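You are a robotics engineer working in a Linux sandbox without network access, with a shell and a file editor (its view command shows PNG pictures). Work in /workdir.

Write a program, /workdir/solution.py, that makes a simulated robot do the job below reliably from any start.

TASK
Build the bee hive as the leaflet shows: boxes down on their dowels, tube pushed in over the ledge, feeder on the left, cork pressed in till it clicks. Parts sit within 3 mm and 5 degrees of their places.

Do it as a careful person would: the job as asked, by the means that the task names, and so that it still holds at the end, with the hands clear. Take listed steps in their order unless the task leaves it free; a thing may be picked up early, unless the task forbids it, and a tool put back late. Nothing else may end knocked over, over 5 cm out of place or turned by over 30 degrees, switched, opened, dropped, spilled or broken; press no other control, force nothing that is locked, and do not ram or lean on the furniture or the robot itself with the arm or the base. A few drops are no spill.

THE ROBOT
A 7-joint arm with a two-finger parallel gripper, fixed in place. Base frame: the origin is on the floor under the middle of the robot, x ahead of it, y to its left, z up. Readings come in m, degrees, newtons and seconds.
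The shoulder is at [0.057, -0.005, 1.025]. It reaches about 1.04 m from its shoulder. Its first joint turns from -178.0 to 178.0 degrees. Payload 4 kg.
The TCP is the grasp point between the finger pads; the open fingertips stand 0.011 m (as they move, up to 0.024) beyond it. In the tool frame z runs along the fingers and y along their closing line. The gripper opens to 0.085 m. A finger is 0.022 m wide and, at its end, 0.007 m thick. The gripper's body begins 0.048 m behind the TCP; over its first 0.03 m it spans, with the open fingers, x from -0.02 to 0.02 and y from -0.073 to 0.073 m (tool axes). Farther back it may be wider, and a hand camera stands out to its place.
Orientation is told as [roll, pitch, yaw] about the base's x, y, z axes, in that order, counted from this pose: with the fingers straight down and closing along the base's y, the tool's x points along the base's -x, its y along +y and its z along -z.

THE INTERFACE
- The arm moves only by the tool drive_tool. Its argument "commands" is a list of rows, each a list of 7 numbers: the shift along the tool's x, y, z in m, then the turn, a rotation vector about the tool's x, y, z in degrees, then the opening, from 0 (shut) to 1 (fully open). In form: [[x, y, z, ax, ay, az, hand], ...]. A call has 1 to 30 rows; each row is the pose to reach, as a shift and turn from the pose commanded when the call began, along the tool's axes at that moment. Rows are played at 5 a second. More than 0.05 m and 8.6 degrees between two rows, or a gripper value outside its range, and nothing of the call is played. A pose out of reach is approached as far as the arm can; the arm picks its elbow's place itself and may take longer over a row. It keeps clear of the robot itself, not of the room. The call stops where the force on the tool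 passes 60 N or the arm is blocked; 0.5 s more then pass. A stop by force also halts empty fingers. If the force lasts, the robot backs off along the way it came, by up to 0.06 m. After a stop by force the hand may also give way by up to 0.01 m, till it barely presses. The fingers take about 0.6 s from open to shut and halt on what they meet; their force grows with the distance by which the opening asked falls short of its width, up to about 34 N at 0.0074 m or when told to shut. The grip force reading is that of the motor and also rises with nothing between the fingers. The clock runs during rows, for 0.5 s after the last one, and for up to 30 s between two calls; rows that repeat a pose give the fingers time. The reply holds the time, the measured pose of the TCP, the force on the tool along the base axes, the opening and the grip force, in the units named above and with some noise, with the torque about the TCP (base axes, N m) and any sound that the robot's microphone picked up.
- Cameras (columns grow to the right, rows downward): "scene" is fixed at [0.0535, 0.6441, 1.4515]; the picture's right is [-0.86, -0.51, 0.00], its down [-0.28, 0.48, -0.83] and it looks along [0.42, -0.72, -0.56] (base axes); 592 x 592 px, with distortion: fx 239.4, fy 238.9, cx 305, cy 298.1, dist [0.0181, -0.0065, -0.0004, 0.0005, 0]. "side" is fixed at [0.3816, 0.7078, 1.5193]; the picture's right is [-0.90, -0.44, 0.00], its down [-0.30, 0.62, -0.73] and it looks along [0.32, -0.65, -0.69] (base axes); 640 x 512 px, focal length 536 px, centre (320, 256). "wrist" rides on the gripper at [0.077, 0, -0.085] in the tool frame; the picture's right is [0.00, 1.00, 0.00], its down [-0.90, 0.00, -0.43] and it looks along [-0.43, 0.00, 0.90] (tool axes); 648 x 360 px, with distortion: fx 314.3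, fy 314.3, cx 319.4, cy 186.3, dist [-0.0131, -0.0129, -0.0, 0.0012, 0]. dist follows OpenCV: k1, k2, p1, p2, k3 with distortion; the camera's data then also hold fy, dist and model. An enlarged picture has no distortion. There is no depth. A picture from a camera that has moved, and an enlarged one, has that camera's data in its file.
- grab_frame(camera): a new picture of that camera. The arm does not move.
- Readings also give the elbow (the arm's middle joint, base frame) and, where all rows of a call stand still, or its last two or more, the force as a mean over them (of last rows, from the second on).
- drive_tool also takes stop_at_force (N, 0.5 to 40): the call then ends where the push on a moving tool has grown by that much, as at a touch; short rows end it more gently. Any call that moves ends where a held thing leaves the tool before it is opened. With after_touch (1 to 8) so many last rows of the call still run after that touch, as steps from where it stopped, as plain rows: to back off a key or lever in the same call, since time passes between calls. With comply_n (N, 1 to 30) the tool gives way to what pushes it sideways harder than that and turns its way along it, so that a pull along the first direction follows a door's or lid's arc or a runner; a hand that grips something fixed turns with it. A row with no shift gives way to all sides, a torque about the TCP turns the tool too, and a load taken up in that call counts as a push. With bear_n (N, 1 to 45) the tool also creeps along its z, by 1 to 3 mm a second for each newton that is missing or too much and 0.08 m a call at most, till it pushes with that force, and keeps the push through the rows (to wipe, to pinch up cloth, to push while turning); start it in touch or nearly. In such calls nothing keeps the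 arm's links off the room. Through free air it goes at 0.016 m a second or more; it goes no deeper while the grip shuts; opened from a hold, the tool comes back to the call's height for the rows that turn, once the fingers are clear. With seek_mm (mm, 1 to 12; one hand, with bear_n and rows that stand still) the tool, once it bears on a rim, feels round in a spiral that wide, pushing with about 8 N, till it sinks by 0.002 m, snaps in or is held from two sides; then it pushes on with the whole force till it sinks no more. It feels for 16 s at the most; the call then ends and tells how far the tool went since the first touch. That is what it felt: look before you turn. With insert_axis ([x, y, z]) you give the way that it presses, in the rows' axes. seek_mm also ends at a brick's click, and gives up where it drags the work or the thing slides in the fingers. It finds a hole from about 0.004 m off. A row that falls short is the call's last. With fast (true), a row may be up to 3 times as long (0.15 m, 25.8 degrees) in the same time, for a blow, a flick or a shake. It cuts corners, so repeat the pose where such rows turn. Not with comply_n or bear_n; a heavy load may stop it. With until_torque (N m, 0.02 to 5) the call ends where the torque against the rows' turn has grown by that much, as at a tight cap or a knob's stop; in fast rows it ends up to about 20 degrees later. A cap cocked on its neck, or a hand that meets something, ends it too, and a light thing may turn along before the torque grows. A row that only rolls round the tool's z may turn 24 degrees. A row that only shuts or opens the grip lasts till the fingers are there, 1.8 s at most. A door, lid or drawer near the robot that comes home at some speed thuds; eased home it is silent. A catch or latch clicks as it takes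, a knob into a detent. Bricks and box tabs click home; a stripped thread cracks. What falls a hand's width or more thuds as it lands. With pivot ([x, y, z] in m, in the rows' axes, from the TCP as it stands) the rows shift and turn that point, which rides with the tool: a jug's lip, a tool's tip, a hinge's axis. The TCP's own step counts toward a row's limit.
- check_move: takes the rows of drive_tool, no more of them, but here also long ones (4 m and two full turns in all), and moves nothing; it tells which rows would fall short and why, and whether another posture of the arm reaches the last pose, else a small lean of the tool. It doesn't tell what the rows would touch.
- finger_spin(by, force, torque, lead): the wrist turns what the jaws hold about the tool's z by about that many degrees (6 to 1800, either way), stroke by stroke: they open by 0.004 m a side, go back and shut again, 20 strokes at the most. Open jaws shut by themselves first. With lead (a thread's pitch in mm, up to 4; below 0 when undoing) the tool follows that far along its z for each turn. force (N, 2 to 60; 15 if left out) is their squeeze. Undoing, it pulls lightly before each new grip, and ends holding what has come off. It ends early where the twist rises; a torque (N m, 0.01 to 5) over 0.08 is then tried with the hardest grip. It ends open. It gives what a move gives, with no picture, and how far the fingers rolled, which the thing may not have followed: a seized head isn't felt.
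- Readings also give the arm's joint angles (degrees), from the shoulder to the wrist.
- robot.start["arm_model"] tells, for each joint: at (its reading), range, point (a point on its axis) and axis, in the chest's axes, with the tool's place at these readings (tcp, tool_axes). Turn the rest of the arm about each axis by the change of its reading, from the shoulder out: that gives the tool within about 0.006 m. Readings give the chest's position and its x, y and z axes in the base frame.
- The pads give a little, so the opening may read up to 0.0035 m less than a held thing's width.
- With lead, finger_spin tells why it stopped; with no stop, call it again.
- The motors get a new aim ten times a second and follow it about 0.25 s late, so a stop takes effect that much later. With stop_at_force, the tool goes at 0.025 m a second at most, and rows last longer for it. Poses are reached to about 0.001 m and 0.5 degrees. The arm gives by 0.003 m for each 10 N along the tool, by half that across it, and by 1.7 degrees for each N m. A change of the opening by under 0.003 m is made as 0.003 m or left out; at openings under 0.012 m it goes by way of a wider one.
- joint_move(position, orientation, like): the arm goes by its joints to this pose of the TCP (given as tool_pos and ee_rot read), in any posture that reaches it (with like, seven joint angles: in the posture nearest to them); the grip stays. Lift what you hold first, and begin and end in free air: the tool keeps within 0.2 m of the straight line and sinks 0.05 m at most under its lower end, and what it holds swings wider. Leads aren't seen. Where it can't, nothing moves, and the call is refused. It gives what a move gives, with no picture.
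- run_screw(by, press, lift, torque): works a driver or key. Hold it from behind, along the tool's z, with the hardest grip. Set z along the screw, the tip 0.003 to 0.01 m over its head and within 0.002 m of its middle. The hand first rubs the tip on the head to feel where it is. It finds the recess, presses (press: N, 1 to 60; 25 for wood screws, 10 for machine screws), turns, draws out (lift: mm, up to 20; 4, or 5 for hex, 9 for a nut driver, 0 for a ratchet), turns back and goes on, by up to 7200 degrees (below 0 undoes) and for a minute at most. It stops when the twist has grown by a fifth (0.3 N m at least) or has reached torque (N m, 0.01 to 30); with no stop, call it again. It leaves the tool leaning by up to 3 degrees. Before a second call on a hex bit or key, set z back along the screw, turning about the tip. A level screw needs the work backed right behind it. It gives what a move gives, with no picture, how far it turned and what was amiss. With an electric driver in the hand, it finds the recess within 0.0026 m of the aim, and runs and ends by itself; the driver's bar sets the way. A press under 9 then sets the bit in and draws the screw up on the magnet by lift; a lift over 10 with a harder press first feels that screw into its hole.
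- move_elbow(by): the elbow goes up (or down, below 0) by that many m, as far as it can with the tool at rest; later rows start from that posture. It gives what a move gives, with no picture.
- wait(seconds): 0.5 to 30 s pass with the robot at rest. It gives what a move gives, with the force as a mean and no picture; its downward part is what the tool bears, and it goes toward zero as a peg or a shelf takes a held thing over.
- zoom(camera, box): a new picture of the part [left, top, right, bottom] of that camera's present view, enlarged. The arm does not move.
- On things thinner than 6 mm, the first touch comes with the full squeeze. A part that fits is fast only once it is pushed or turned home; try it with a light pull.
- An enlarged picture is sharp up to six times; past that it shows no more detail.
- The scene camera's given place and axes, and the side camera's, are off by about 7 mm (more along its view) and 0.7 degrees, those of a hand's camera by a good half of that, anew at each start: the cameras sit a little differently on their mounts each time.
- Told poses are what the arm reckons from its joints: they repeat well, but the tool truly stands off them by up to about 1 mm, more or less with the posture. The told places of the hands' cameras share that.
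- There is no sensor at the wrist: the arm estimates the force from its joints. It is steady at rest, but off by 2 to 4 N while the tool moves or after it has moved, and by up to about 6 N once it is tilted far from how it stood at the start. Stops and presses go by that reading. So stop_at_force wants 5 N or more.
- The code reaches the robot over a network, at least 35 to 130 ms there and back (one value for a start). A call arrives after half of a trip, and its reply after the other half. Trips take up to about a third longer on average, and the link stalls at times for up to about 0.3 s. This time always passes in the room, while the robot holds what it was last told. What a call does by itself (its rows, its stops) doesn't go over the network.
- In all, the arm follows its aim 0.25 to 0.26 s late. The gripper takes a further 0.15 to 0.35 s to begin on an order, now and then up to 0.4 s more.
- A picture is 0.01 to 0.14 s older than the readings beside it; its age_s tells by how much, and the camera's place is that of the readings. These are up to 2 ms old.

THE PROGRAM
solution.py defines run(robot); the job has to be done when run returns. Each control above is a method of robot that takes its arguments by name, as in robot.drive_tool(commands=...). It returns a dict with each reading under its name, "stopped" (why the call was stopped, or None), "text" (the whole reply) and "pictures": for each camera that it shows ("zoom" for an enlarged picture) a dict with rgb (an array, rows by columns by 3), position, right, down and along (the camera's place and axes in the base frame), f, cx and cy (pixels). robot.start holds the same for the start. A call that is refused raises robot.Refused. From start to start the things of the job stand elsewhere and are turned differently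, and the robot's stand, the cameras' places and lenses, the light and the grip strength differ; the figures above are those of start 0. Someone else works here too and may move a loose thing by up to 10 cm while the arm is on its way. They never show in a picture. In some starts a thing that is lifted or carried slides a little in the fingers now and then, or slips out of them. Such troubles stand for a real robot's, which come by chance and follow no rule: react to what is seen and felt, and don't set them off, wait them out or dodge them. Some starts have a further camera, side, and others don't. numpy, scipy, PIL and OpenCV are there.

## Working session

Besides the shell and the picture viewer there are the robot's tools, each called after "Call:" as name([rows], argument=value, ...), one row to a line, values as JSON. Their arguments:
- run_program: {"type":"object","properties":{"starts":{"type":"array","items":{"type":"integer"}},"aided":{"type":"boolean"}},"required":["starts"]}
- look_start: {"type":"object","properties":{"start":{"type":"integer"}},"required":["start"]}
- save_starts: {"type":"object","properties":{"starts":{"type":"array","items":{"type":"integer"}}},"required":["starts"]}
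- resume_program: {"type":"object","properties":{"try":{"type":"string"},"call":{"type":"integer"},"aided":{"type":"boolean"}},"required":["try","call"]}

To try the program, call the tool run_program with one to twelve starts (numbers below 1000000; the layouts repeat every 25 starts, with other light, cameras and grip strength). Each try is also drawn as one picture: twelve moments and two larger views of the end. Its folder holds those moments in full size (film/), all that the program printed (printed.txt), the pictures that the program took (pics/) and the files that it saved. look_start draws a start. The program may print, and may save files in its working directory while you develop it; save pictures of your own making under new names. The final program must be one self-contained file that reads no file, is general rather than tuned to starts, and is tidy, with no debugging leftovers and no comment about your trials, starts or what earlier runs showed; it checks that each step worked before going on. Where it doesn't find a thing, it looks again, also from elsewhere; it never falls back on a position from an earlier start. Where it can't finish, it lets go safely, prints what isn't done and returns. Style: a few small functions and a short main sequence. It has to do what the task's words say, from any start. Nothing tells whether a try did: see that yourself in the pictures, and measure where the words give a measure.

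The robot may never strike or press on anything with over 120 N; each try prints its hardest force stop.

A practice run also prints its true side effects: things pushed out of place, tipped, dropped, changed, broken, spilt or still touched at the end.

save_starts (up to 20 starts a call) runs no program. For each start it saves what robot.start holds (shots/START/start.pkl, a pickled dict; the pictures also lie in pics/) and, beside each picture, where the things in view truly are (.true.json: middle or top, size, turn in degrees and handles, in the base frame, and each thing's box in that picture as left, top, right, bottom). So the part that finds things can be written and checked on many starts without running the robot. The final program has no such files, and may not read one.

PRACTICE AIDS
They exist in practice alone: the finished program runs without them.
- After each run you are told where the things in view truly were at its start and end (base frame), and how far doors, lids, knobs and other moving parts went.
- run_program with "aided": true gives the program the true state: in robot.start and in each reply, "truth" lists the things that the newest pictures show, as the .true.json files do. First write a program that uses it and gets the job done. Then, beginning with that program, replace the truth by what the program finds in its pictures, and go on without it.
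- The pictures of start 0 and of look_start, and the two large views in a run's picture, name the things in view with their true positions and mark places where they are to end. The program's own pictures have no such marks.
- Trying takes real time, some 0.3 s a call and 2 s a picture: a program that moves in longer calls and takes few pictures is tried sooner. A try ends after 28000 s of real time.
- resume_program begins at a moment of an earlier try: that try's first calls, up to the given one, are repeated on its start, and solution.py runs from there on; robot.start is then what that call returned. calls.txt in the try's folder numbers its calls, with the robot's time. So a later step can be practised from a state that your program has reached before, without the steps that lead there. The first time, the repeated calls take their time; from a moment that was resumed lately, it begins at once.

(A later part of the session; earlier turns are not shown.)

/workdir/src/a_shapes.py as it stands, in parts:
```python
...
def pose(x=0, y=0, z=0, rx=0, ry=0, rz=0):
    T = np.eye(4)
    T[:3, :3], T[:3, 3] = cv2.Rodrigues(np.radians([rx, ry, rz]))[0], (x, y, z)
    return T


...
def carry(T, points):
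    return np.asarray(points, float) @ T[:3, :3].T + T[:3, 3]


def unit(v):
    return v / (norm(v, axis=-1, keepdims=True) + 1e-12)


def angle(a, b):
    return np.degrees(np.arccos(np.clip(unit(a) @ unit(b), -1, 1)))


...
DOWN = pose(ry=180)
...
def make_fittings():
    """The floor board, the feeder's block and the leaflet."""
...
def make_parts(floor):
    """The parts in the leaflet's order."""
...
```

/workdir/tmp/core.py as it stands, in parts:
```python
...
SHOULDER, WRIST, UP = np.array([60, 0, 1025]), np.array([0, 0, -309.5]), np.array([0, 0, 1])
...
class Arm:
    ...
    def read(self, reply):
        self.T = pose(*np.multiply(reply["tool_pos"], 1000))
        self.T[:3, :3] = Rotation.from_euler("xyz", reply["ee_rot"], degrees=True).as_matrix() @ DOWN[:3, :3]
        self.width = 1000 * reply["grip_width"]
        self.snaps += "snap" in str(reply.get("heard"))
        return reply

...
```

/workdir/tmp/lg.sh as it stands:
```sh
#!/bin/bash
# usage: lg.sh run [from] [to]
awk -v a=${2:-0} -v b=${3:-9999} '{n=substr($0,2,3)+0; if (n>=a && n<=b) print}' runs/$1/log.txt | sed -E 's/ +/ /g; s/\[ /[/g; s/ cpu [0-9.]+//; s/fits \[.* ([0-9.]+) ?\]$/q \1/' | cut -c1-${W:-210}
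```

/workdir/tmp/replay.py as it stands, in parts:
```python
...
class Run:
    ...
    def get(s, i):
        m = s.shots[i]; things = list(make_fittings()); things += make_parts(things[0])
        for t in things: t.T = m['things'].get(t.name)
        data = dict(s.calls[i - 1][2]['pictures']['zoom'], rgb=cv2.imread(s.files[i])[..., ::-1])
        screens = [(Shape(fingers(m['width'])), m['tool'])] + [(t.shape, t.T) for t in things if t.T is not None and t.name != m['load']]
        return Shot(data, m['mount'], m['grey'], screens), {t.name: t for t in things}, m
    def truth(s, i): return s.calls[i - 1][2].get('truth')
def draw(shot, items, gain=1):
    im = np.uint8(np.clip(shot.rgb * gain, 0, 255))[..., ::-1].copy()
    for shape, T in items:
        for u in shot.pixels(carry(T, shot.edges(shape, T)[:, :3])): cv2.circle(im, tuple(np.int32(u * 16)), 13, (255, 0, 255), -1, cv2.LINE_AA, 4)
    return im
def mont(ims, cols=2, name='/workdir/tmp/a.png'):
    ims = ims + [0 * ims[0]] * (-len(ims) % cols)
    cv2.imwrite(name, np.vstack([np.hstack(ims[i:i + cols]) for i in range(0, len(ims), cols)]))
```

```bash
cd /workdir; python3 - <<'E'
exec(open('tmp/replay.py').read())
r=Run('runs/017_start4')
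for i in list(range(178,186))+list(range(192,196))+list(range(204,208))+list(range(226,236)):
    n,kw,rep=r.calls[i-1]
    print(i,n,len(kw.get('commands',[])),kw.get('stop_at_force'),rep.get('tool_pos'),rep.get('wrist_force'),rep.get('ft_torque'),rep.get('joint angles') or rep.get('joint_angles') or [k for k in rep][:0], (rep.get('stopped') or '')[:16])
print(r.calls[182][2]['text'])
E
ls runs/017_start4 | head -80 | tr '\n' ' '
```

```text
178 drive_tool 3 None [0.5605, -0.0946, 0.9208] [0.2, -0.8, -0.4] [0.17, 0.15, 0.13] [-1.9, 24.4, 12.6, 103.0, -9.6, 37.5, 8.9] 
179 drive_tool 4 None [0.603, -0.0447, 0.9111] [-0.1, -0.6, -0.5] [0.2, -0.05, 0.18] [-0.1, 38.3, 8.4, 77.2, -5.7, 65.1, 16.1] 
180 drive_tool 3 None [0.6044, -0.0452, 0.824] [0.3, -3.9, 1.0] [0.23, 0.04, 0.05] [-0.8, 44.7, 7.3, 82.7, -6.5, 53.0, 17.1] 
181 drive_tool 3 None [0.6035, -0.0452, 0.8242] [0.0, -4.0, 0.2] [0.29, -0.03, 0.12] [-0.8, 44.6, 7.3, 82.9, -6.5, 53.0, 17.0] 
182 zoom 0 None None None None [] 
183 drive_tool 10 10 [0.6032, -0.0449, 0.797] [-1.0, -3.8, 0.0] [0.29, -0.03, 0.17] [-1.5, 46.8, 6.4, 84.3, -7.1, 49.1, 17.8] stopped in row 8
184 drive_tool 4 None [0.6038, -0.0409, 0.913] [-1.0, -0.8, 0.6] [0.21, 0.02, 0.23] [-0.1, 38.1, 7.6, 77.0, -5.0, 65.1, 15.8] 
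185 drive_tool 4 None [0.5625, -0.094, 0.921] [0.3, -0.2, -0.7] [0.17, 0.1, 0.13] [-2.3, 24.6, 11.7, 102.8, -8.7, 37.4, 7.4] 
192 drive_tool 3 None [0.6044, -0.0448, 0.824] [-0.1, -2.7, 0.7] [0.28, 0.07, 0.2] [-1.6, 44.7, 6.0, 82.7, -5.9, 53.0, 16.7] 
193 drive_tool 3 None [0.6039, -0.0449, 0.8248] [1.2, -3.2, -0.4] [0.17, 0.23, 0.06] [-1.2, 44.5, 6.4, 82.9, -5.6, 52.9, 16.2] 
194 zoom 0 None None None None [] 
195 drive_tool 11 10 [0.6034, -0.0451, 0.7934] [-0.1, -2.4, 0.8] [0.18, 0.13, 0.16] [-2.0, 47.2, 5.6, 84.1, -6.1, 49.1, 16.9] stopped in row 9
204 drive_tool 3 None [0.6035, -0.0442, 0.8235] [-0.7, -0.2, -1.1] [0.01, -0.06, 0.24] [-1.9, 44.6, 5.2, 83.0, -4.9, 52.7, 15.9] 
205 drive_tool 3 None [0.6043, -0.0448, 0.825] [0.7, 0.2, -0.7] [-0.04, 0.1, 0.06] [-1.6, 44.7, 5.5, 82.4, -4.6, 53.3, 15.5] 
206 zoom 0 None None None None [] 
207 drive_tool 11 10 [0.6031, -0.0453, 0.7774] [-0.1, -1.4, -1.0] [0.26, 0.19, 0.19] [-2.6, 48.8, 4.6, 84.3, -5.4, 47.5, 16.4] stopped in row 1
226 drive_tool 3 None [0.5616, -0.0951, 0.9213] [1.1, 0.8, -0.5] [0.02, 0.36, 0.1] [-4.6, 24.4, 8.4, 102.6, -5.7, 37.4, 5.2] 
227 drive_tool 4 None [0.6033, -0.044, 0.9116] [-0.1, -0.4, 1.2] [0.07, 0.09, 0.23] [-2.6, 38.5, 3.8, 76.6, -2.6, 65.4, 13.9] 
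228 drive_tool 3 None [0.6045, -0.0437, 0.8235] [0.9, 0.1, 1.4] [-0.04, 0.23, 0.18] [-3.0, 44.7, 3.3, 82.7, -3.2, 52.7, 14.3] 
229 drive_tool 3 None [0.6035, -0.0446, 0.8252] [0.5, -0.4, 0.9] [0.24, 0.22, 0.2] [-3.1, 44.4, 3.3, 82.9, -3.2, 52.7, 14.4] 
230 zoom 0 None None None None [] 
231 drive_tool 11 10 [0.6039, -0.0455, 0.7753] [-0.4, -2.8, 2.1] [0.43, 0.08, 0.3] [-3.5, 48.8, 2.8, 84.7, -3.3, 46.3, 14.9] 
232 drive_tool 3 None [0.6032, -0.0455, 0.7747] [-0.4, -3.6, 1.5] [0.48, 0.13, 0.18] [-3.4, 49.2, 2.9, 84.2, -3.3, 47.1, 14.8] 
233 drive_tool 3 None [0.6034, -0.0444, 0.7744] [-0.9, -1.4, 0.4] [0.31, -0.04, 0.17] [-3.0, 49.1, 3.1, 84.3, -3.1, 46.9, 14.4] 
234 drive_tool 4 None [0.6035, -0.0447, 0.8029] [0.1, -1.7, -3.2] [0.06, 0.24, 0.15] [-2.7, 46.5, 3.4, 83.5, -2.7, 50.4, 14.1] 
235 drive_tool 6 None [0.603, -0.0422, 0.9744] [0.4, -0.5, -1.3] [0.22, 0.15, 0.29] [-2.2, 35.2, 3.9, 70.3, -1.8, 74.8, 13.2] 
time: 365.7
tool_pos: [0.6032, -0.0449, 0.797]
ee_rot: [-0.6, 0.3, -172.8]
wrist_force: [-1.0, -3.8, 0.0]
ft_torque: [0.29, -0.03, 0.17]
grip_width: 0.0312
gripper_force: 0.0
joint angles: [-1.5, 46.8, 6.4, 84.3, -7.1, 49.1, 17.8]
elbow: [0.367, -0.014, 1.312]
joints allow a turn about the tool's z of: [230.0, -200.0]
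chest position: [0.0, -0.0001, 1.0247]
chest axes: [[1.0, 0.0, 0.0], [0.0, 1.0, 0.0001], [0.0, -0.0001, 1.0]]
stopped in row 8: the force on the tool changed by as much as was asked; the commanded pose now lies on the row's line, as far along as the tool got
calls.pkl calls.txt film film.png log.txt pics printed.txt solution.py v004_scan.jpg v005_identify.jpg v006_identify.jpg v007_identify.jpg v010_face.jpg v013_face.jpg v016_face.jpg v020_face.jpg v023_face.jpg v026_scan.jpg v027_identify.jpg v028_identify.jpg v029_identify.jpg v030_identify.jpg v031_identify.jpg v032_identify.jpg v033_identify.jpg v034_identify.jpg v035_identify.jpg v036_identify.jpg v037_identify.jpg v040_face.jpg v041_check_neighbours.jpg v046_pick.jpg v055_check_hold.jpg v057_check_hold.jpg v065_face.jpg v068_face.jpg v069_check_neighbours.jpg v074_pick.jpg v083_check_hold.jpg v085_check_hold.jpg v087_check_hold.jpg v089_check_hold.jpg v091_check_hold.jpg v100_face.jpg v103_face.jpg v104_check_neighbours.jpg v109_pick.jpg v117_check_hold.jpg v119_check_hold.jpg v121_check_hold.jpg v128_face.jpg v131_face.jpg v132_check_neighbours.jpg v137_pick.jpg v142_face.jpg v145_scan.jpg v146_identify.jpg v149_face.jpg v150_check_neighbours.jpg v155_pick.jpg v164_check_hold.jpg v166_check_hold.jpg v173_face.jpg v176_face.jpg v177_check_neighbours.jpg v182_pick.jpg v188_face.jpg v189_check_neighbours.jpg v194_pick.jpg v200_face.jpg v201_check_neighbours.jpg v206_pick.jpg v212_face.jpg v213_check_neighbours.jpg v218_pick.jpg v224_face.jpg v225_check_neighbours.jpg v230_pick.jpg v238_check_hold.jpg v240_check_hold.jpg 
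```

```bash
cd /workdir; W=230 tmp/lg.sh 017_start7 0 999 | grep -v -e recognise -e check_neigh | awk '/cork at/{f=1} f' | cut -c1-215 | head -70
```

```text
[233 458] locate cork at [525.46 435.11 739.99 -0. 0.01 5.52] off goal [-44.64 383.41 -205.29 0.33 -0.04 5.83] err [-0.51 -0.89 -0.01] yawerr 112.5 tilt 0 q 0.95
[234 458] plan cork final True grasp 10 w25 pick 0.0 [525. 435. 778. -0. 0. 231.] place 0.0 [568. 53. 985. -0. 0. 180.] fits []
[243 477] pick width 24.8 fits [0.95]
[249 485] check_hold change [2.32 0.02 -0.5 -0.45 -0.37 -0. ] off goal [2.43 0.32 32.34 0.85 0.19 179.61] w 24.5 err [0.75 0.27 2.79] yawerr -24.7 tilt 0 q 0.75
[251 488] check_hold change [-0.97 0.16 1.39 -0.39 -0.22 0. ] off goal [-1.25 -0.55 15.75 -0.08 -0.65 -179.89] w 24.5 err [-0.07 -0.6 1.21] yawerr -24.2 tilt 0 q 0.68
[253 490] check_hold change [-0.44 0.15 0.45 -0.17 0.2 -0. ] off goal [-0.67 -0.37 16.2 -0.4 -0.44 -179.89] w 24.5 err [-0.44 -0.46 0.66] yawerr -24.2 tilt 0 q 0.66
[255 491] check_hold change [4.19 0.02 -3.43 0.08 -5.56 0. ] off goal [1.44 0.26 20.6 -8.64 0.3 -179.58] w 24.5 err [3.05 -0.95 3.99] yawerr -24.1 tilt 1 q 0.78
[257 494] check_hold change [-0.01 0.22 -0.22 0.07 0.06 0.02] off goal [0.08 -0.65 17.44 -0.39 0.04 179.85] w 24.5 err [2.18 -0.81 4.9 ] yawerr -24.5 tilt 6 q 0.77
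[259 500] drive_tool {'stop_at_force': 8} pos [0.5629, 0.0536, 0.9899] F [3.9, -0.4, 2.8] M [-0.18, 0.17, 0.1] w 0.0245 STOP stopped in row 18: touch as the tool got
[261 501] check_hold change [-0.32 -0.38 0.25 0.05 0.03 -0.01] off goal [-1.16 0.66 16.08 -0.96 0.19 -179.72] w 24.5 err [2.18 -0.53 4.54] yawerr -24.0 tilt 5 q 0.77
[263 503] check_hold change [0.19 0.43 0.32 -0.06 0.34 0.01] off goal [0.14 -0.19 16.66 -0.66 -0.26 179.66] w 24.5 err [2.19 -0.39 4.12] yawerr -24.6 tilt 6 q 0.76
[264 508] drive_tool {'stop_at_force': 8} pos [0.5629, 0.0535, 0.9898] F [0.6, 0.3, 2.3] M [-0.17, 0.22, 0.0] w 0.0245 STOP stopped in row 18: touch as the tool got
[266 509] check_hold change [-0.16 -0.12 0. 0.03 -0.44 0. ] off goal [1.02 -0.11 16.06 -0.97 -0.01 -179.74] w 24.5 err [2.35 -0.28 4.51] yawerr -24.1 tilt 4 q 0.7
[268 511] check_hold change [-0.08 -0.09 -0.42 0.05 -0.37 0. ] off goal [2.29 0.07 17.49 0.92 0.4 179.73] w 24.5 err [1.62 -0.04 3.94] yawerr -24.6 tilt 5 q 0.81
[269 514] drive_tool {'stop_at_force': 8} pos [0.5654, 0.0535, 0.9989] F [-1.1, 0.5, 3.0] M [-0.16, -0.11, 0.01] w 0.0245 STOP stopped in row 8: touch as the tool got
[271 515] check_hold change [0.49 0.2 0.09 -0. 0. 0.01] off goal [-1.68 -0.62 17.06 -0.6 0.07 -179.74] w 24.5 err [2.59 -0.79 4.52] yawerr -24.1 tilt 5 q 0.76
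[273 517] check_hold change [-0.12 -0.18 -0.05 -0.03 0.08 -0.01] off goal [-1.77 0.42 16.86 -0.31 -0.01 179.96] w 24.5 err [2.35 -0.74 4.31] yawerr -24.4 tilt 6 q 0.76
[274 522] drive_tool {'stop_at_force': 8} pos [0.5617, 0.0538, 0.9901] F [3.4, 1.0, 1.8] M [-0.24, -0.17, 0.04] w 0.0245 STOP stopped in row 18: touch as the tool got
[280 535] drive_tool {'stop_at_force': 8} pos [0.5214, 0.4303, 0.7822] F [-0.7, 1.7, 2.4] M [-0.29, -0.07, 0.17] w 0.0245 STOP stopped in row 16: touch as the tool got
[287 545] locate cork at [524.08 433.42 739.98 -0. 0.01 -4.4 ] off goal [-46.01 381.72 -205.31 0.33 -0.01 -4.09] err [-0.89 -0.58 -0.02] yawerr 100.6 tilt 0 q 0.98
[288 545] plan cork final True grasp 10 w25 pick 0.0 [524. 433. 778. -0. 0. 221.] place 0.0 [568. 53. 985. -0. 0. 180.] fits []
[297 563] pick width 24.8 fits [0.95]
[303 571] check_hold change [0.46 0.3 0.26 -0.27 1.05 0. ] off goal [1.11 -0.32 32.28 1.39 -0.07 -179.89] w 24.5 err [-0.94 -0.39 -0.26] yawerr -25.2 tilt 0 q 0.78
[305 574] check_hold change [-0.18 -0.04 0.16 -0.29 0.76 0.01] off goal [0.38 -0.2 16.23 1.64 -0.68 -179.88] w 24.5 err [-0.72 -0.25 -0.31] yawerr -25.2 tilt 1 q 0.8
[307 576] check_hold change [-0.27 0.21 -0.04 -0.16 0.31 0.01] off goal [-0.65 -0.35 16.98 -0.24 0.62 179.61] w 24.5 err [-0.52 -0.41 0.44] yawerr -24.7 tilt 2 q 0.82
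[309 578] check_hold change [-0.2 -0.14 0.27 -0.07 0.13 0. ] off goal [0.2 0.52 17.02 0.44 0.36 -179.91] w 24.5 err [-0.7 -0.7 -0.53] yawerr -25.2 tilt 2 q 0.79
[310 583] drive_tool {'stop_at_force': 8} pos [0.5684, 0.0534, 0.988] F [2.1, 0.2, 2.6] M [-0.07, 0.34, 0.22] w 0.0245 STOP stopped in row 20: touch as the tool got
[316 592] locate cork at [567.33 53.12 947.56 -0.34 0. -0.31] off goal [-0.84 0.46 0.1 -0.01 -0.04 0. ] err [-0.65 -2.79 -1.44] yawerr 155.7 tilt 0 q 0.87
[321 604] drive_tool {'stop_at_force': 34} pos [0.5676, 0.0527, 1.0016] F [1.2, 1.1, 4.9] M [-0.21, 0.37, 0.09] w 0.0 STOP heard: snap | stopped in row 19: touch as the tool got
[327 612] locate cork at [567.92 52.98 950.19 -0.34 0.04 -0.31] off goal [-0.25 0.31 2.74 -0.01 0. -0. ] err [-0.05 -2.93 2.19] yawerr 155.7 tilt 0 q 0.94
[331 618] locate feeder at [627.45 494.73 739.89 -0.03 -0.02 4.45] off goal [57.02 371.59 -200.96 0.3 -0.07 4.76] err [-1.55 -1.25 -0.11] yawerr -149.6 tilt 0 q 0.84
[332 618] plan feeder final True grasp 0 w34 pick 2.0 [626. 493. 792. 11. -10. 229.] place 2.0 [568. 123. 995. 13. -8. 240.] fits []
[342 638] pick width 33.5 fits [0.83]
[346 645] check_hold change [-2.73 -0.12 6.73 -0.7 -6.95 -0.23] off goal [-2.39 -5. 29.11 -6.51 -5.01 -119.77] w 33.2 err [-2.46 -3.75 -2.04] yawerr 80.7 tilt 1 q 0.66
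[348 648] check_hold change [0.55 -0.12 -0.46 -0.28 -1.04 -0.11] off goal [-0.03 -0.57 22.15 -0.91 -1.28 -119.93] w 33.2 err [-2.38 -2.98 -1.82] yawerr 80.7 tilt 7 q 0.63
[350 650] check_hold change [-0.48 -0.14 -0.02 0.56 1.31 0.23] off goal [-0.91 0.64 20.65 0.7 1.79 -119.96] w 33.2 err [-3.2 -3.28 -2.32] yawerr 80.7 tilt 8 q 0.65
[352 652] check_hold change [-0.08 -0.01 0.19 0.01 0.2 0. ] off goal [0.6 -0.45 20.45 0.3 0.29 -119.95] w 33.2 err [-2.87 -2.72 -2.5 ] yawerr 80.7 tilt 7 q 0.64
[354 654] check_hold change [0.01 -0.09 -0.25 0.09 -0.02 0.04] off goal [-0.2 0.24 21.7 0.21 0.38 -120.05] w 33.2 err [-2.62 -3.04 -2.26] yawerr 80.6 tilt 7 q 0.65
[356 659] drive_tool {'stop_at_force': 8} pos [0.5671, 0.1223, 1.0165] F [-0.8, 0.3, 2.7] M [-0.29, 0.17, 0.0] w 0.0332 STOP stopped in row 10: touch as the tool got
[358 660] check_hold change [0.05 0.06 -0.03 0.05 -0.05 0.02] off goal [-0.14 0.39 20.32 -0.39 0.1 -120.05] w 33.2 err [-3.39 -3.65 -1.64] yawerr 80.6 tilt 7 q 0.66
[360 662] check_hold change [-0.08 -0.08 0.23 -0.07 0.13 -0.03] off goal [0.65 0.36 20.89 0.64 -0.18 -120.07] w 33.2 err [-3.05 -2.81 -2.07] yawerr 80.6 tilt 7 q 0.63
[361 666] drive_tool {'stop_at_force': 8} pos [0.5679, 0.1222, 1.0164] F [-1.0, 0.2, 2.3] M [-0.31, 0.03, 0.05] w 0.0332 STOP stopped in row 10: touch as the tool got
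[363 667] check_hold change [0.1 0.41 -0.15 0.02 -0.06 0. ] off goal [1.38 1.2 20.74 -0.19 -0.12 -120.02] w 33.2 err [-2.98 -2.81 -2.23] yawerr 80.7 tilt 7 q 0.64
[364 670] drive_tool {'stop_at_force': 8} pos [0.5683, 0.1237, 1.0166] F [0.1, -0.1, 2.6] M [-0.18, 0.16, 0.01] w 0.0332 STOP stopped in row 10: touch as the tool got
[366 672] check_hold change [-0.34 -0.26 -0.16 -0.05 0.11 -0.02] off goal [-1.22 -1.79 20.17 0.38 0.13 -120.02] w 33.2 err [-2.77 -3.01 -1.78] yawerr 80.7 tilt 7 q 0.67
[368 674] check_hold change [0.18 0.03 0.27 0.05 0.02 0.02] off goal [-0.94 -1.23 20.86 -0.21 -0.01 -119.98] w 33.2 err [-3.29 -3.27 -2.09] yawerr 80.7 tilt 7 q 0.63
[369 678] drive_tool {'stop_at_force': 8} pos [0.5658, 0.1207, 1.0154] F [-2.1, 0.6, 1.7] M [-0.33, 0.08, 0.06] w 0.0332 STOP stopped in row 11: touch as the tool got
[375 691] drive_tool {'stop_at_force': 8} pos [0.6263, 0.4925, 0.7971] F [-0.2, 0.4, 2.1] M [-0.35, 0.15, 0.04] w 0.0332 STOP stopped in row 23: touch as the tool got
[383 702] locate feeder at [632.4 499.64 739.83 -0.01 -0.04 3.07] off goal [61.95 376.53 -201. 0.32 -0.09 3.38] err [-1.6 -1.35 -0.17] yawerr -147.9 tilt 0 q 0.85
[384 702] plan feeder final True grasp 0 w34 pick 2.0 [631. 498. 792. 13. -7. 243.] place 2.0 [568. 123. 995. 13. -8. 240.] fits []
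[394 722] pick width 33.5 fits [0.79]
[398 729] check_hold change [0.05 -0.08 1.15 -0.33 -0.59 -0.09] off goal [0.46 0.42 34.62 -0.15 -0.91 -120.29] w 33.5 err [-1.09 -0.22 -1.35] yawerr 92.4 tilt 1 q 0.73
[400 732] check_hold change [0.24 -0.02 -0.38 0.02 -0.08 0.01] off goal [-0.34 -0.1 20.86 -0.13 0.08 -120.01] w 33.5 err [-1.69 -1.19 -1.1 ] yawerr 91.7 tilt 0 q 0.74
[401 738] drive_tool {'stop_at_force': 8} pos [0.5673, 0.123, 0.996] F [0.6, 1.2, 1.7] M [-0.28, 0.21, 0.16] w 0.0335 STOP stopped in row 24: touch as the tool got
[407 746] locate feeder at [568.94 124.78 944. -0.35 0.04 -0.31] off goal [0.38 0.15 0.96 -0.02 -0. 0. ] err [-0.02 -1.04 -0. ] yawerr -148.3 tilt 0 q 0.71
```

```bash
cd /workdir; python3 - <<'E'
exec(open('tmp/replay.py').read())
r=Run('runs/017_start7')
ims=[cv2.imread('runs/017_start7/v%03d_check_hold.jpg'%i) for i in (253,255,346,398)]
ims+=[draw(r.get(i)[0],[]) for i in (255,346)]
mont(ims)
E
```

```text
(no output)
```

View /workdir/tmp/a.png

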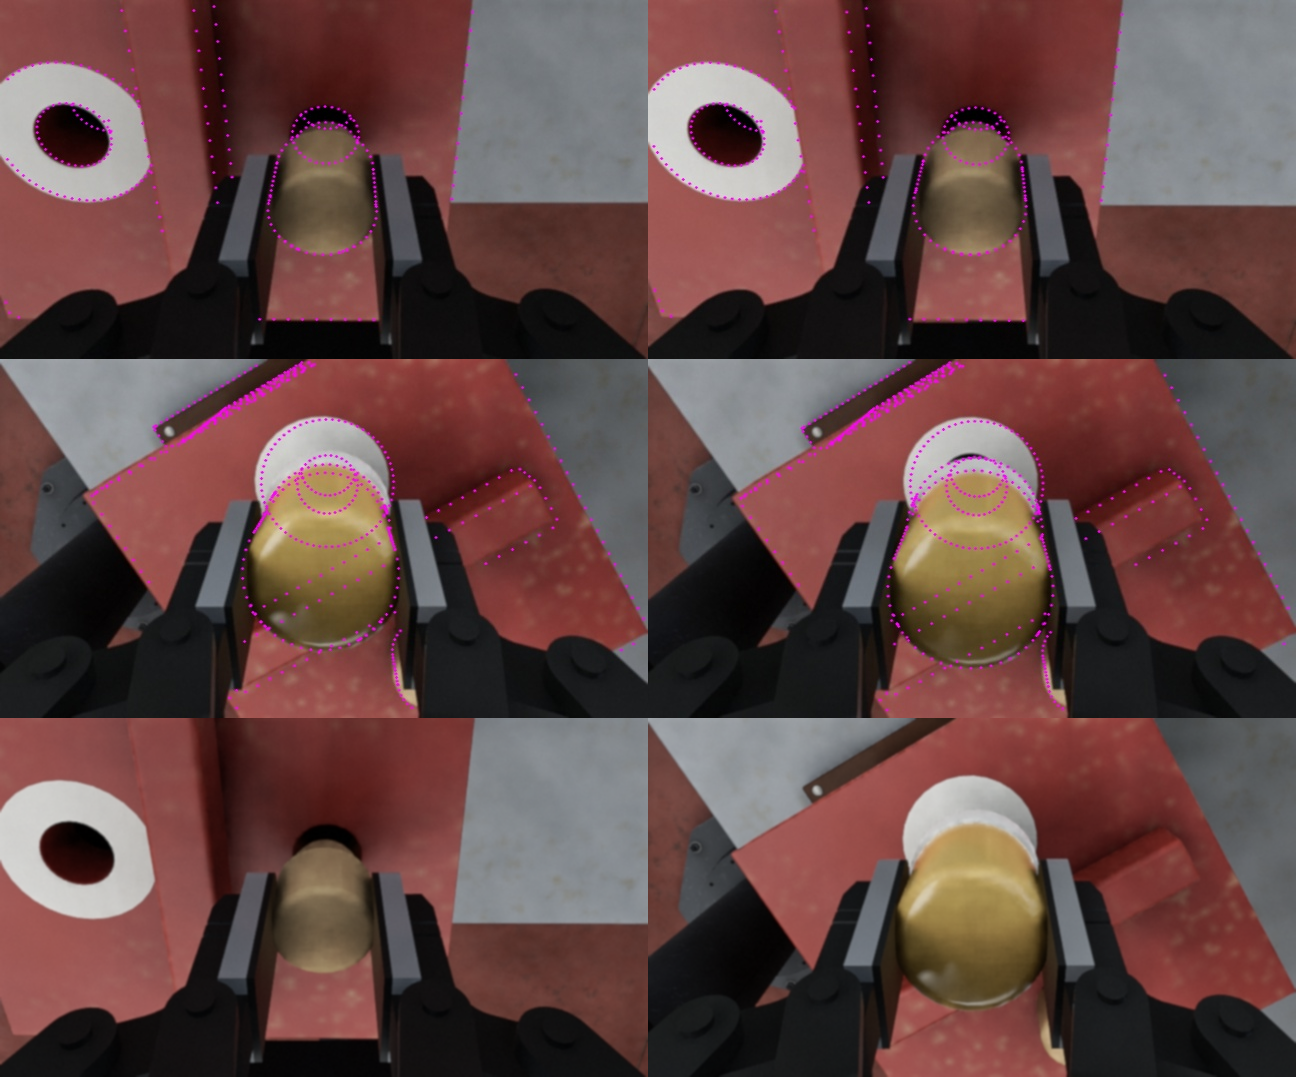

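```bash
cd /workdir; cat > tmp/holdstats.py <<'E'
exec(open('tmp/replay.py').read())
KEY={'entrance tube':'bamboo','cork':'cork','feeder':'syrup'}
for d in sys.argv[1:]:
    r=Run(d); last=None
    for i in sorted(r.shots):
        m=r.shots[i]
        if m['load'] not in KEY:
            last=None; continue
        ts=[t for t in r.truth(i) or [] if t['name'].startswith(KEY[m['load']])]
        if not ts: continue
        t=ts[0]
        part={p.name:p for p in make_parts(make_fittings()[0])}[m['load']]
        if last is None: g0=m['grasp']; first=True
        T0=m['tool']@inv(g0)
        dv=np.array(t['centre'])*1000-carry(T0,part.shape.middle)
        if first or norm(dv-last)>1.0:
            print(d[5:],i,m['load'][:6],'first' if first else '     ','true-nominal',dv.round(1),'tilt nominal %.1f true %s'%(angle(T0[:3,2],UP),t['tilt']),'slant %.0f'%angle(-g0[:3,2],UP))
        last=dv; first=False
E
python3 tmp/holdstats.py runs/017_* runs/016_* | cut -c1-130
```

```text
017_start1 90 entran first true-nominal [ 0.3 -0.2 -0.2] tilt nominal 89.8 true 16 slant 90
017_start1 92 entran       true-nominal [ 0.9  0.1 -1.5] tilt nominal 90.5 true 15 slant 90
017_start1 258 cork first true-nominal [ 0.6 -0.4 -1.1] tilt nominal 89.9 true 90 slant 150
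017_start1 289 cork first true-nominal [ 1.1 -0.3 -0.8] tilt nominal 90.1 true 91 slant 105
017_start1 291 cork       true-nominal [0.9 0.4 0.1] tilt nominal 89.1 true 90 slant 105
017_start1 341 cork first true-nominal [ 0.4  0.4 -0.6] tilt nominal 90.3 true 92 slant 105
017_start1 366 cork first true-nominal [ 1.2 -0.1  0.4] tilt nominal 90.2 true 92 slant 105
017_start1 389 cork first true-nominal [ 1.  -0.3  1.9] tilt nominal 90.2 true 92 slant 105
017_start1 418 cork first true-nominal [ 0.3  0.3 -0.4] tilt nominal 90.1 true 91 slant 105
017_start1 443 cork first true-nominal [ 1.2  0.3 -0.9] tilt nominal 90.3 true 92 slant 105
017_start1 470 cork first true-nominal [0.1 0.2 0. ] tilt nominal 90.1 true 91 slant 105
017_start1 495 cork first true-nominal [ 1.1 -0.3  0.9] tilt nominal 90.2 true 91 slant 105
017_start1 497 cork       true-nominal [0.7 0.6 0.2] tilt nominal 89.2 true 91 slant 105
017_start1 520 cork first true-nominal [1.3 0.2 1.3] tilt nominal 90.1 true 91 slant 105
017_start1 549 cork first true-nominal [0.9 0.2 0.3] tilt nominal 90.0 true 91 slant 105
017_start1 574 cork first true-nominal [ 1.6 -0.2  1. ] tilt nominal 89.8 true 91 slant 105
017_start1 601 cork first true-nominal [ 1.2 -0.2  0.3] tilt nominal 90.1 true 92 slant 105
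017_start1 651 cork first true-nominal [-0.3  1.  -0. ] tilt nominal 90.1 true 92 slant 90
017_start1 680 cork first true-nominal [-0.4 -0.  -0.6] tilt nominal 0.4 true 1 slant 30
017_start1 682 cork       true-nominal [ 0.4 -0.5 -0.9] tilt nominal 1.0 true 0 slant 30
017_start1 705 cork first true-nominal [-0.1  0.2 -0.5] tilt nominal 0.2 true 1 slant 0
017_start20 93 entran first true-nominal [ 0.5 -0.2 -1. ] tilt nominal 89.4 true 15 slant 90
017_start20 284 cork first true-nominal [-0.6 -0.4 -2.2] tilt nominal 0.5 true 1 slant 0
017_start20 290 cork       true-nominal [-0.2 -0.2 -2.9] tilt nominal 1.4 true 2 slant 0
017_start20 328 feeder first true-nominal [ 1.6 -2.2 -0.2] tilt nominal 0.5 true 2 slant 60
017_start20 332 feeder       true-nominal [ 1.  -3.   0.2] tilt nominal 3.6 true 2 slant 60
017_start20 344 feeder       true-nominal [ 1.6 -2.5 -0.3] tilt nominal 3.7 true 2 slant 60
017_start3 84 entran first true-nominal [-0.5  0.2  0. ] tilt nominal 90.0 true 16 slant 90
017_start3 247 cork first true-nominal [ 0.4 -0.5 -0.5] tilt nominal 0.3 true 0 slant 0
017_start3 287 feeder first true-nominal [-0.6 -0.2 -1. ] tilt nominal 0.1 true 0 slant 15
017_start4 83 entran first true-nominal [ 0.2  0.  -1.6] tilt nominal 89.5 true 10 slant 90
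017_start4 91 entran       true-nominal [-0.5 -0.1 -1.4] tilt nominal 89.4 true 11 slant 90
017_start4 330 cork first true-nominal [ 0.7 -0.2 -1.3] tilt nominal 0.4 true 0 slant 0
017_start4 334 cork       true-nominal [ 0.2 -0.2 -1.1] tilt nominal 1.3 true 1 slant 0
017_start4 373 feeder first true-nominal [ 0.5  0.1 -1. ] tilt nominal 0.1 true 0 slant 30
017_start6 85 entran first true-nominal [ 0.7 -0.6 -0.7] tilt nominal 89.9 true 15 slant 90
017_start6 241 cork first true-nominal [ 0.  -0.   0.2] tilt nominal 0.4 true 0 slant 0
017_start6 279 feeder first true-nominal [-0.  -0.3  1. ] tilt nominal 0.2 true 1 slant 0
017_start7 88 entran first true-nominal [ 0.5  0.1 -0. ] tilt nominal 89.8 true 14 slant 90
017_start7 249 cork first true-nominal [ 1.5 -0.4 -2.3] tilt nominal 0.2 true 0 slant 0
017_start7 268 cork       true-nominal [ 1.5 -0.6 -1.5] tilt nominal 5.7 true 5 slant 0
017_start7 303 cork first true-nominal [1.6 0.  0. ] tilt nominal 0.2 true 0 slant 0
017_start7 346 feeder first true-nominal [ 1.4  1.9 -4.9] tilt nominal 0.3 true 1 slant 15
017_start7 358 feeder       true-nominal [ 2.3  2.6 -5. ] tilt nominal 6.0 true 7 slant 15
017_start7 398 feeder first true-nominal [1.2 0.4 0.3] tilt nominal 0.4 true 1 slant 15
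017_start7 400 feeder       true-nominal [1.8 1.5 0.4] tilt nominal 0.4 true 0 slant 15
017_start8 90 entran first true-nominal [-0.7 -0.1 -1. ] tilt nominal 90.1 true 16 slant 90
017_start8 256 cork first true-nominal [ 0.1  0.6 -1. ] tilt nominal 0.4 true 1 slant 0
017_start8 297 feeder first true-nominal [ 0.4 -0.2 -1.9] tilt nominal 0.3 true 1 slant 30
017_start9 90 entran first true-nominal [ 0.5  1.  -1.4] tilt nominal 89.9 true 17 slant 90
017_start9 287 cork first true-nominal [-0.8  0.3 -0.8] tilt nominal 0.5 true 1 slant 0
017_start9 359 feeder first true-nominal [-0.6  0.8 -2.4] tilt nominal 90.1 true 89 slant 90
017_start9 416 feeder first true-nominal [-0.2 -1.2 -4.1] tilt nominal 0.1 true 2 slant 60
016_start0 84 entran first true-nominal [-0.3  0.   0.1] tilt nominal 89.6 true 13 slant 90
016_start0 88 entran       true-nominal [-0.5 -0.1  0.4] tilt nominal 89.8 true 13 slant 90
016_start0 232 cork first true-nominal [-1.1  0.4 -0.2] tilt nominal 0.4 true 0 slant 0
016_start0 273 feeder first true-nominal [-0.4  0.3  0.3] tilt nominal 0.5 true 1 slant 30
016_start20 85 entran first true-nominal [-0.4  0.2 -1.5] tilt nominal 90.1 true 15 slant 90
016_start20 224 cork first true-nominal [ 0.5  0.1 -1.3] tilt nominal 0.7 true 1 slant 0
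016_start20 226 cork       true-nominal [-0.4 -0.1 -1.6] tilt nominal 0.5 true 1 slant 0
016_start20 228 cork       true-nominal [ 0.4 -0.2 -1.1] tilt nominal 1.6 true 2 slant 0
```

```bash
cd /workdir; W=260 tmp/lg.sh 017_start9 325 460 | grep -v -e recognise -e check_neigh | cut -c1-260 | head -50
```

```text
[330 636] locate cork at [568.4 54.62 945.9 0.13 0.08 -0.24] off goal [-1.39 0.57 -2.67 -0.02 -0.04 0. ] err [-0.56 -1.42 -2.1 ] yawerr -141.2 tilt 0 q 0.64
[335 647] drive_tool {'stop_at_force': 8} pos [0.5684, 0.0544, 1.0021] F [0.2, -1.9, -1.0] M [0.19, 0.16, 0.13] w 0.0 STOP stopped in row 15: touch as the tool got
[341 655] locate cork at [568.72 54.48 946.57 0.14 0.09 -0.24] off goal [-1.07 0.44 -2. -0.01 -0.03 -0. ] err [-0.24 -1.55 -1.43] yawerr -141.2 tilt 0 q 0.94
[345 662] locate feeder at [690.47 429.71 759.99 49.82 82.91 -46.42] off goal [119.51 303.68 -185.3 49.56 82.81 -46.28] err [-0.22 1.4 1.35] yawerr 169.4 tilt 92 q 1.
[346 662] plan feeder final False grasp 19 w60 pick 2.2 [703. 402. 765. 10. -12. 208.] place 2.1 [703. 403. 766. -0. -15. 180.] fits []
[356 687] pick width 60.0 fits [0.87]
[359 690] check_hold change [-1.49 -0.84 0.95 -0.69 0.06 0.72] off goal [132.9 308.18 -166.38 16.49 118.85 -120.15] w 60.0 err [-0.59 0.11 1.1 ] yawerr -89.8 tilt 89 q 0.76
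[361 693] check_hold change [0.58 0.01 -0.45 -0.23 -0.04 -0.16] off goal [134.03 307.96 -180.46 15.52 118.9 -119.05] w 60.0 err [0.07 0.92 1.8 ] yawerr -89.9 tilt 90 q 0.81
[362 697] drive_tool {'stop_at_force': 6} pos [0.7051, 0.4032, 0.7665] F [-0.4, -0.2, 0.1] M [-0.04, -0.09, 0.01] w 0.06 STOP stopped in row 12: touch as the tool got
[370 708] locate feeder at [695.34 435.39 760.62 69.99 73.79 -66.77] off goal [124.35 309.38 -184.68 69.75 73.71 -66.59] err [-0.62 1.47 1.64] yawerr -163.7 tilt 92 q 0.97
[371 708] plan feeder final True grasp 5 w34 pick 21.4 [697. 381. 766. 49. 3. 272.] place 17.9 [570. 135. 999. -45. 0. 270.] fits []
[378 732] drive_tool {'stop_at_force': 10} pos [0.7085, 0.3714, 0.7819] F [0.1, -0.4, -1.6] M [0.14, -0.07, -0.12] w 0.0452 the forearm leant on something, up to 24 N | hardest press of base, trunk or arm so far: 35 N
[378 732] pick TROUBLE the arm stopped short (out of reach) fits [0.78]
[379 734] drive_tool {} pos [0.7012, 0.3788, 0.8963] F [-0.4, -0.1, -0.6] M [0.11, 0.06, -0.1] w 0.0452 the forearm leant on something, up to 23 N | hardest press of base, trunk or arm so far: 36 N
[379 734] locate TROUBLE the arm stopped short (out of reach) fits []
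[380 735] drive_tool {} pos [0.7003, 0.3785, 0.9101] F [0.3, -0.7, 0.7] M [0.0, -0.03, 0.01] w 0.0452 hardest press of base, trunk or arm so far: 36 N
[381 740] drive_tool {} pos [0.6996, 0.3593, 0.9164] F [-1.0, -0.6, -1.2] M [0.15, -0.06, -0.27] w 0.0452 hardest press of base, trunk or arm so far: 36 N
[382 741] drive_tool {} pos [0.6999, 0.3544, 0.9159] F [0.4, -1.1, -1.4] M [0.16, 0.12, -0.04] w 0.0452 hardest press of base, trunk or arm so far: 36 N
[383 742] drive_tool {} pos [0.6987, 0.3552, 0.9165] F [0.8, -0.4, -0.7] M [0.01, 0.13, -0.02] w 0.0452 hardest press of base, trunk or arm so far: 36 N
[384 744] drive_tool {} pos [0.6987, 0.3551, 0.9164] F [0.8, -0.4, -0.7] M [0.01, 0.13, -0.02] w 0.0851 hardest press of base, trunk or arm so far: 36 N
[385 744] locate feeder at [697.36 436.18 760.07 68.43 72.28 -65.28] off goal [126.37 310.17 -185.23 68.19 72.19 -65.1 ] err [0.24 0.26 1.9 ] yawerr 168.8 tilt 92 q 0.89
[386 744] plan feeder final True grasp 5 w34 pick 20.1 [701. 382. 767. 47. 3. 274.] place 17.9 [570. 135. 999. -45. 0. 270.] fits []
[387 757] drive_tool {} pos [0.6987, 0.3551, 0.9164] F [0.8, -0.4, -0.7] M [0.01, 0.14, -0.01] w 0.0452 hardest press of base, trunk or arm so far: 36 N
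[388 762] drive_tool {} pos [0.7017, 0.3471, 0.9129] F [-0.2, -0.2, -0.5] M [0.14, 0.02, -0.03] w 0.0452 hardest press of base, trunk or arm so far: 36 N
[389 764] drive_tool {} pos [0.703, 0.3454, 0.9105] F [0.3, -1.0, -0.6] M [0.18, 0.05, -0.15] w 0.0452 hardest press of base, trunk or arm so far: 36 N
[390 765] drive_tool {} pos [0.7026, 0.3451, 0.8025] F [1.3, -0.9, 0.2] M [0.08, 0.15, 0.03] w 0.0452 hardest press of base, trunk or arm so far: 36 N
[391 767] drive_tool {} pos [0.7021, 0.3448, 0.801] F [1.1, -2.1, 0.4] M [0.15, 0.11, 0.07] w 0.0452 hardest press of base, trunk or arm so far: 36 N
[393 770] drive_tool {'stop_at_force': 10} pos [0.7085, 0.3758, 0.7774] F [-0.1, -0.5, -1.7] M [0.13, -0.1, -0.14] w 0.0452 the forearm leant on something, up to 27 N | hardest press of base, trunk or arm so far: 36 N
[394 772] drive_tool {} pos [0.7077, 0.3791, 0.7776] F [-1.6, -1.2, -0.1] M [0.13, -0.22, -0.19] w 0.0452 STOP the forearm leant on something, up to 49 N | hardest press of base, trunk or arm so far: 49 N | stops so far: 1 | stopped in row 4: the arm was block
[394 772] pick TROUBLE the arm stopped short (stopped in row 4: the arm was blocked (forearm on something outside); the commanded pose is now the measured one) fits [0.89]
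[395 773] drive_tool {} pos [0.7075, 0.3797, 0.9103] F [0.4, -1.4, -0.6] M [0.14, -0.04, -0.09] w 0.0452 hardest press of base, trunk or arm so far: 49 N | stops so far: 1
[396 778] drive_tool {} pos [0.5841, 0.4309, 0.9125] F [-1.8, -0.4, -1.6] M [-0.05, -0.49, -0.01] w 0.0452 hardest press of base, trunk or arm so far: 49 N | stops so far: 1
[397 779] drive_tool {} pos [0.5836, 0.4308, 0.8731] F [-0.1, 0.2, 0.9] M [0.02, -0.04, -0.07] w 0.0452 hardest press of base, trunk or arm so far: 49 N | stops so far: 1
[398 780] drive_tool {} pos [0.5836, 0.4307, 0.873] F [-0.4, 0.0, 0.5] M [0.07, -0.14, -0.05] w 0.0452 hardest press of base, trunk or arm so far: 49 N | stops so far: 1
[399 782] drive_tool {} pos [0.5836, 0.4307, 0.873] F [-0.3, 0.0, 0.4] M [0.07, -0.13, -0.05] w 0.0851 hardest press of base, trunk or arm so far: 49 N | stops so far: 1
[400 782] locate feeder at [697.09 438.22 760.24 67.48 74.23 -61.51] off goal [126.09 312.22 -185.06 67.24 74.14 -61.34] err [-0.33 1.5 1.3 ] yawerr 159.6 tilt 92 q 0.98
[401 782] plan feeder final True grasp 14 w34 pick 10.4 [703. 385. 770. 34. 3. 277.] place 31.9 [570. 140. 998. -60. 0. 270.] fits []
[402 794] drive_tool {} pos [0.5836, 0.4307, 0.873] F [-0.4, 0.0, 0.5] M [0.06, -0.12, -0.06] w 0.0452 hardest press of base, trunk or arm so far: 49 N | stops so far: 1
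[403 795] drive_tool {} pos [0.5837, 0.4315, 0.9118] F [-0.1, -0.1, -2.1] M [-0.13, -0.23, -0.04] w 0.0452 hardest press of base, trunk or arm so far: 49 N | stops so far: 1
[404 800] drive_tool {} pos [0.7049, 0.3568, 0.9109] F [0.8, 0.3, 0.4] M [-0.07, 0.1, 0.0] w 0.0452 hardest press of base, trunk or arm so far: 49 N | stops so far: 1
[405 801] drive_tool {} pos [0.7063, 0.3571, 0.8126] F [0.7, -0.3, -1.3] M [0.02, 0.1, -0.03] w 0.0452 hardest press of base, trunk or arm so far: 49 N | stops so far: 1
[406 802] drive_tool {} pos [0.7054, 0.3575, 0.8121] F [0.7, -1.2, -1.1] M [0.17, 0.1, -0.04] w 0.0452 hardest press of base, trunk or arm so far: 49 N | stops so far: 1
[408 805] drive_tool {'stop_at_force': 10} pos [0.7039, 0.3836, 0.7701] F [-0.6, -1.2, -1.2] M [0.19, -0.13, -0.05] w 0.0452 hardest press of base, trunk or arm so far: 49 N | stops so far: 1
[409 807] drive_tool {} pos [0.704, 0.3834, 0.7703] F [-0.5, -0.3, -1.7] M [0.11, -0.09, -0.09] w 0.0452 hardest press of base, trunk or arm so far: 49 N | stops so far: 1
[410 808] drive_tool {} pos [0.704, 0.3834, 0.7709] F [0.6, -0.6, -0.9] M [0.11, 0.1, -0.07] w 0.0331 hardest press of base, trunk or arm so far: 49 N | stops so far: 1
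[411 810] drive_tool {} pos [0.7042, 0.3834, 0.8011] F [1.0, -0.2, -0.9] M [0.04, 0.14, -0.11] w 0.0331 hardest press of base, trunk or arm so far: 49 N | stops so far: 1
[411 810] pick width 33.1 fits [0.92]
[412 812] drive_tool {} pos [0.6473, 0.2779, 0.808] F [-0.2, -0.5, -0.3] M [0.0, 0.06, 0.17] w 0.0331 hardest press of base, trunk or arm so far: 49 N | stops so far: 1
[413 815] drive_tool {} pos [0.6468, 0.2782, 1.0279] F [2.4, -0.1, -1.8] M [-0.06, 0.36, 0.03] w 0.0331 hardest press of base, trunk or arm so far: 49 N | stops so far: 1
[414 817] drive_tool {} pos [0.5708, 0.1396, 1.0344] F [1.3, 1.6, -1.3] M [-0.23, 0.43, -0.1] w 0.0327 hardest press of base, trunk or arm so far: 49 N | stops so far: 1
```

```bash
cd /workdir; ls runs/017_start9/film; ls runs/017_start9/pics | sed 's/[0-9]*_//' | sort | uniq -c; python3 - <<'E'
exec(open('tmp/replay.py').read())
r=Run('runs/017_start9')
for i in (377,378,393,394,408):
    n,kw,rep=r.calls[i-1]
    print(i,n,rep.get('time'),rep.get('tool_pos'),rep.get('ee_rot'),rep.get('joint angles'),rep.get('elbow'),list(rep['pictures']))
print(r.calls[393][2].keys())
st=pickle.load(open('shots/9/start.pkl','rb')); print(st['arm_model'])
E
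```

```text
00_0s.png
01_46s.png
02_75s.png
03_114s.png
04_145s.png
05_208s.png
06_262s.png
07_368s.png
08_459s.png
09_630s.png
10_740s.png
11_839s.png
      1 scene.json
      1 scene.png
      1 side.json
      1 side.png
      1 wrist.json
      1 wrist.png
    107 zoom.json
    107 zoom.png
377 zoom None None None None None ['zoom']
378 drive_tool 731.8 [0.7085, 0.3714, 0.7819] [0.3, 48.9, -89.0] [-5.9, 84.9, -63.0, 48.7, 17.7, 51.1, 77.3] [0.4759, -0.0519, 1.0681] []
393 drive_tool 769.6 [0.7085, 0.3758, 0.7774] [1.8, 47.1, -85.9] [-3.9, 84.5, -61.0, 46.5, 17.0, 52.8, 79.0] [0.4769, -0.0371, 1.0712] []
394 drive_tool 771.6 [0.7077, 0.3791, 0.7776] [2.1, 47.2, -85.1] [-3.6, 84.5, -61.0, 46.2, 16.8, 53.1, 79.6] [0.4772, -0.0349, 1.071] []
408 drive_tool 805.3 [0.7039, 0.3836, 0.7701] [2.1, 33.8, -82.5] [5.7, 78.7, -47.0, 40.4, 14.8, 58.9, 75.6] [0.47, 0.0332, 1.112] []
dict_keys(['stopped', 'text', 'time', 'tool_pos', 'ee_rot', 'wrist_force', 'mean force', 'ft_torque', 'grip_width', 'gripper_force', 'joint angles', 'elbow', "joints allow a turn about the tool's z of", 'the forearm leant on something, up to 49 N', 'chest position', 'chest axes', 'hardest press of base, trunk or arm so far', 'stops so far', 'stopped in row 4', 'truth', 'pictures'])
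{'at': [-133.62, -40.64, -75.48, 91.9, -39.54, 97.88, -124.06], 'range': [[-175.0, 175.0], [-126.0, 126.0], [-175.0, 175.0], [2.0, 145.0], [-175.0, 175.0], [-117.0, 117.0], [-175.0, 175.0]], 'point': [[0.06, 0.0, -0.1284], [0.0561, 0.0037, 0.0], [0.146, 0.1073, 0.1596], [0.2449, 0.2088, 0.3153], [0.3648, 0.04, 0.34], [0.4237, -0.0469, 0.3546], [0.4239, -0.0469, 0.1872]], 'axis': [[0.0, 0.0, 1.0], [0.724, -0.6898, 0.0], [-0.4493, -0.4715, -0.7588], [0.6883, 0.3589, -0.6305], [-0.5543, 0.8208, -0.138], [0.8287, 0.5597, 0.0], [-0.0005, 0.0008, 1.0]], 'slides': [False, False, False, False, False, False, False], 'tcp': [0.424, -0.047, 0.0451], 'tool_axes': [[-1.0, 0.0004, -0.0005], [0.0004, 1.0, -0.0008], [0.0005, -0.0008, -1.0]]}
```

```bash
cd /workdir; cat > tmp/swivel.py <<'E'
exec(open('tmp/replay.py').read())
rows=[]
for d in glob.glob('runs/01[3-9]_*'):
    try: r=Run(d)
    except Exception as e: continue
    for i,(n,kw,rep) in enumerate(r.calls):
        if 'elbow' not in rep: continue
        T=pose(*np.multiply(rep['tool_pos'],1000)); T[:3,:3]=Rotation.from_euler('xyz',rep['ee_rot'],degrees=True).as_matrix()@DOWN[:3,:3]
        w=carry(T,WRIST)-SHOULDER; u=unit(w); h=unit(np.cross(UP,w)); v=np.cross(u,h)
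        e=np.array(rep['elbow'])*1000-SHOULDER
        rows.append((np.degrees(np.arctan2(e@h,e@v)), np.degrees(np.arctan2(-T[:3,2]@h,-T[:3,2]@v)), -T[:3,2]@h, norm(w), w[2]+1025))
rows=np.array(rows)
print(len(rows))
for lo in range(-70,70,10):
    s=rows[(rows[:,1]>=lo)&(rows[:,1]<lo+10)]
    if len(s): print(lo,len(s),np.percentile(s[:,0],[0,5,50,95,100]).round())
E
python3 tmp/swivel.py
```

```text
4093
-50 13 [-64. -64. -62. -57. -53.]
-40 19 [-48. -48. -34. -19. -19.]
-30 69 [-40. -40.  -1.   9.   9.]
-20 219 [-39. -27.  -8.  15.  28.]
-10 1395 [-52. -23.  -4.   9.  31.]
0 1894 [-48. -30.  -3.   9.  32.]
10 145 [-46. -42. -20.  18.  24.]
20 126 [-32. -31. -10.  21.  23.]
30 27 [-30. -29.  20.  28.  28.]
40 145 [-21. -14.   9.  24.  32.]
50 5 [-6. -5. -1. -1. -1.]
60 36 [-4. -2.  4.  5.  5.]
```

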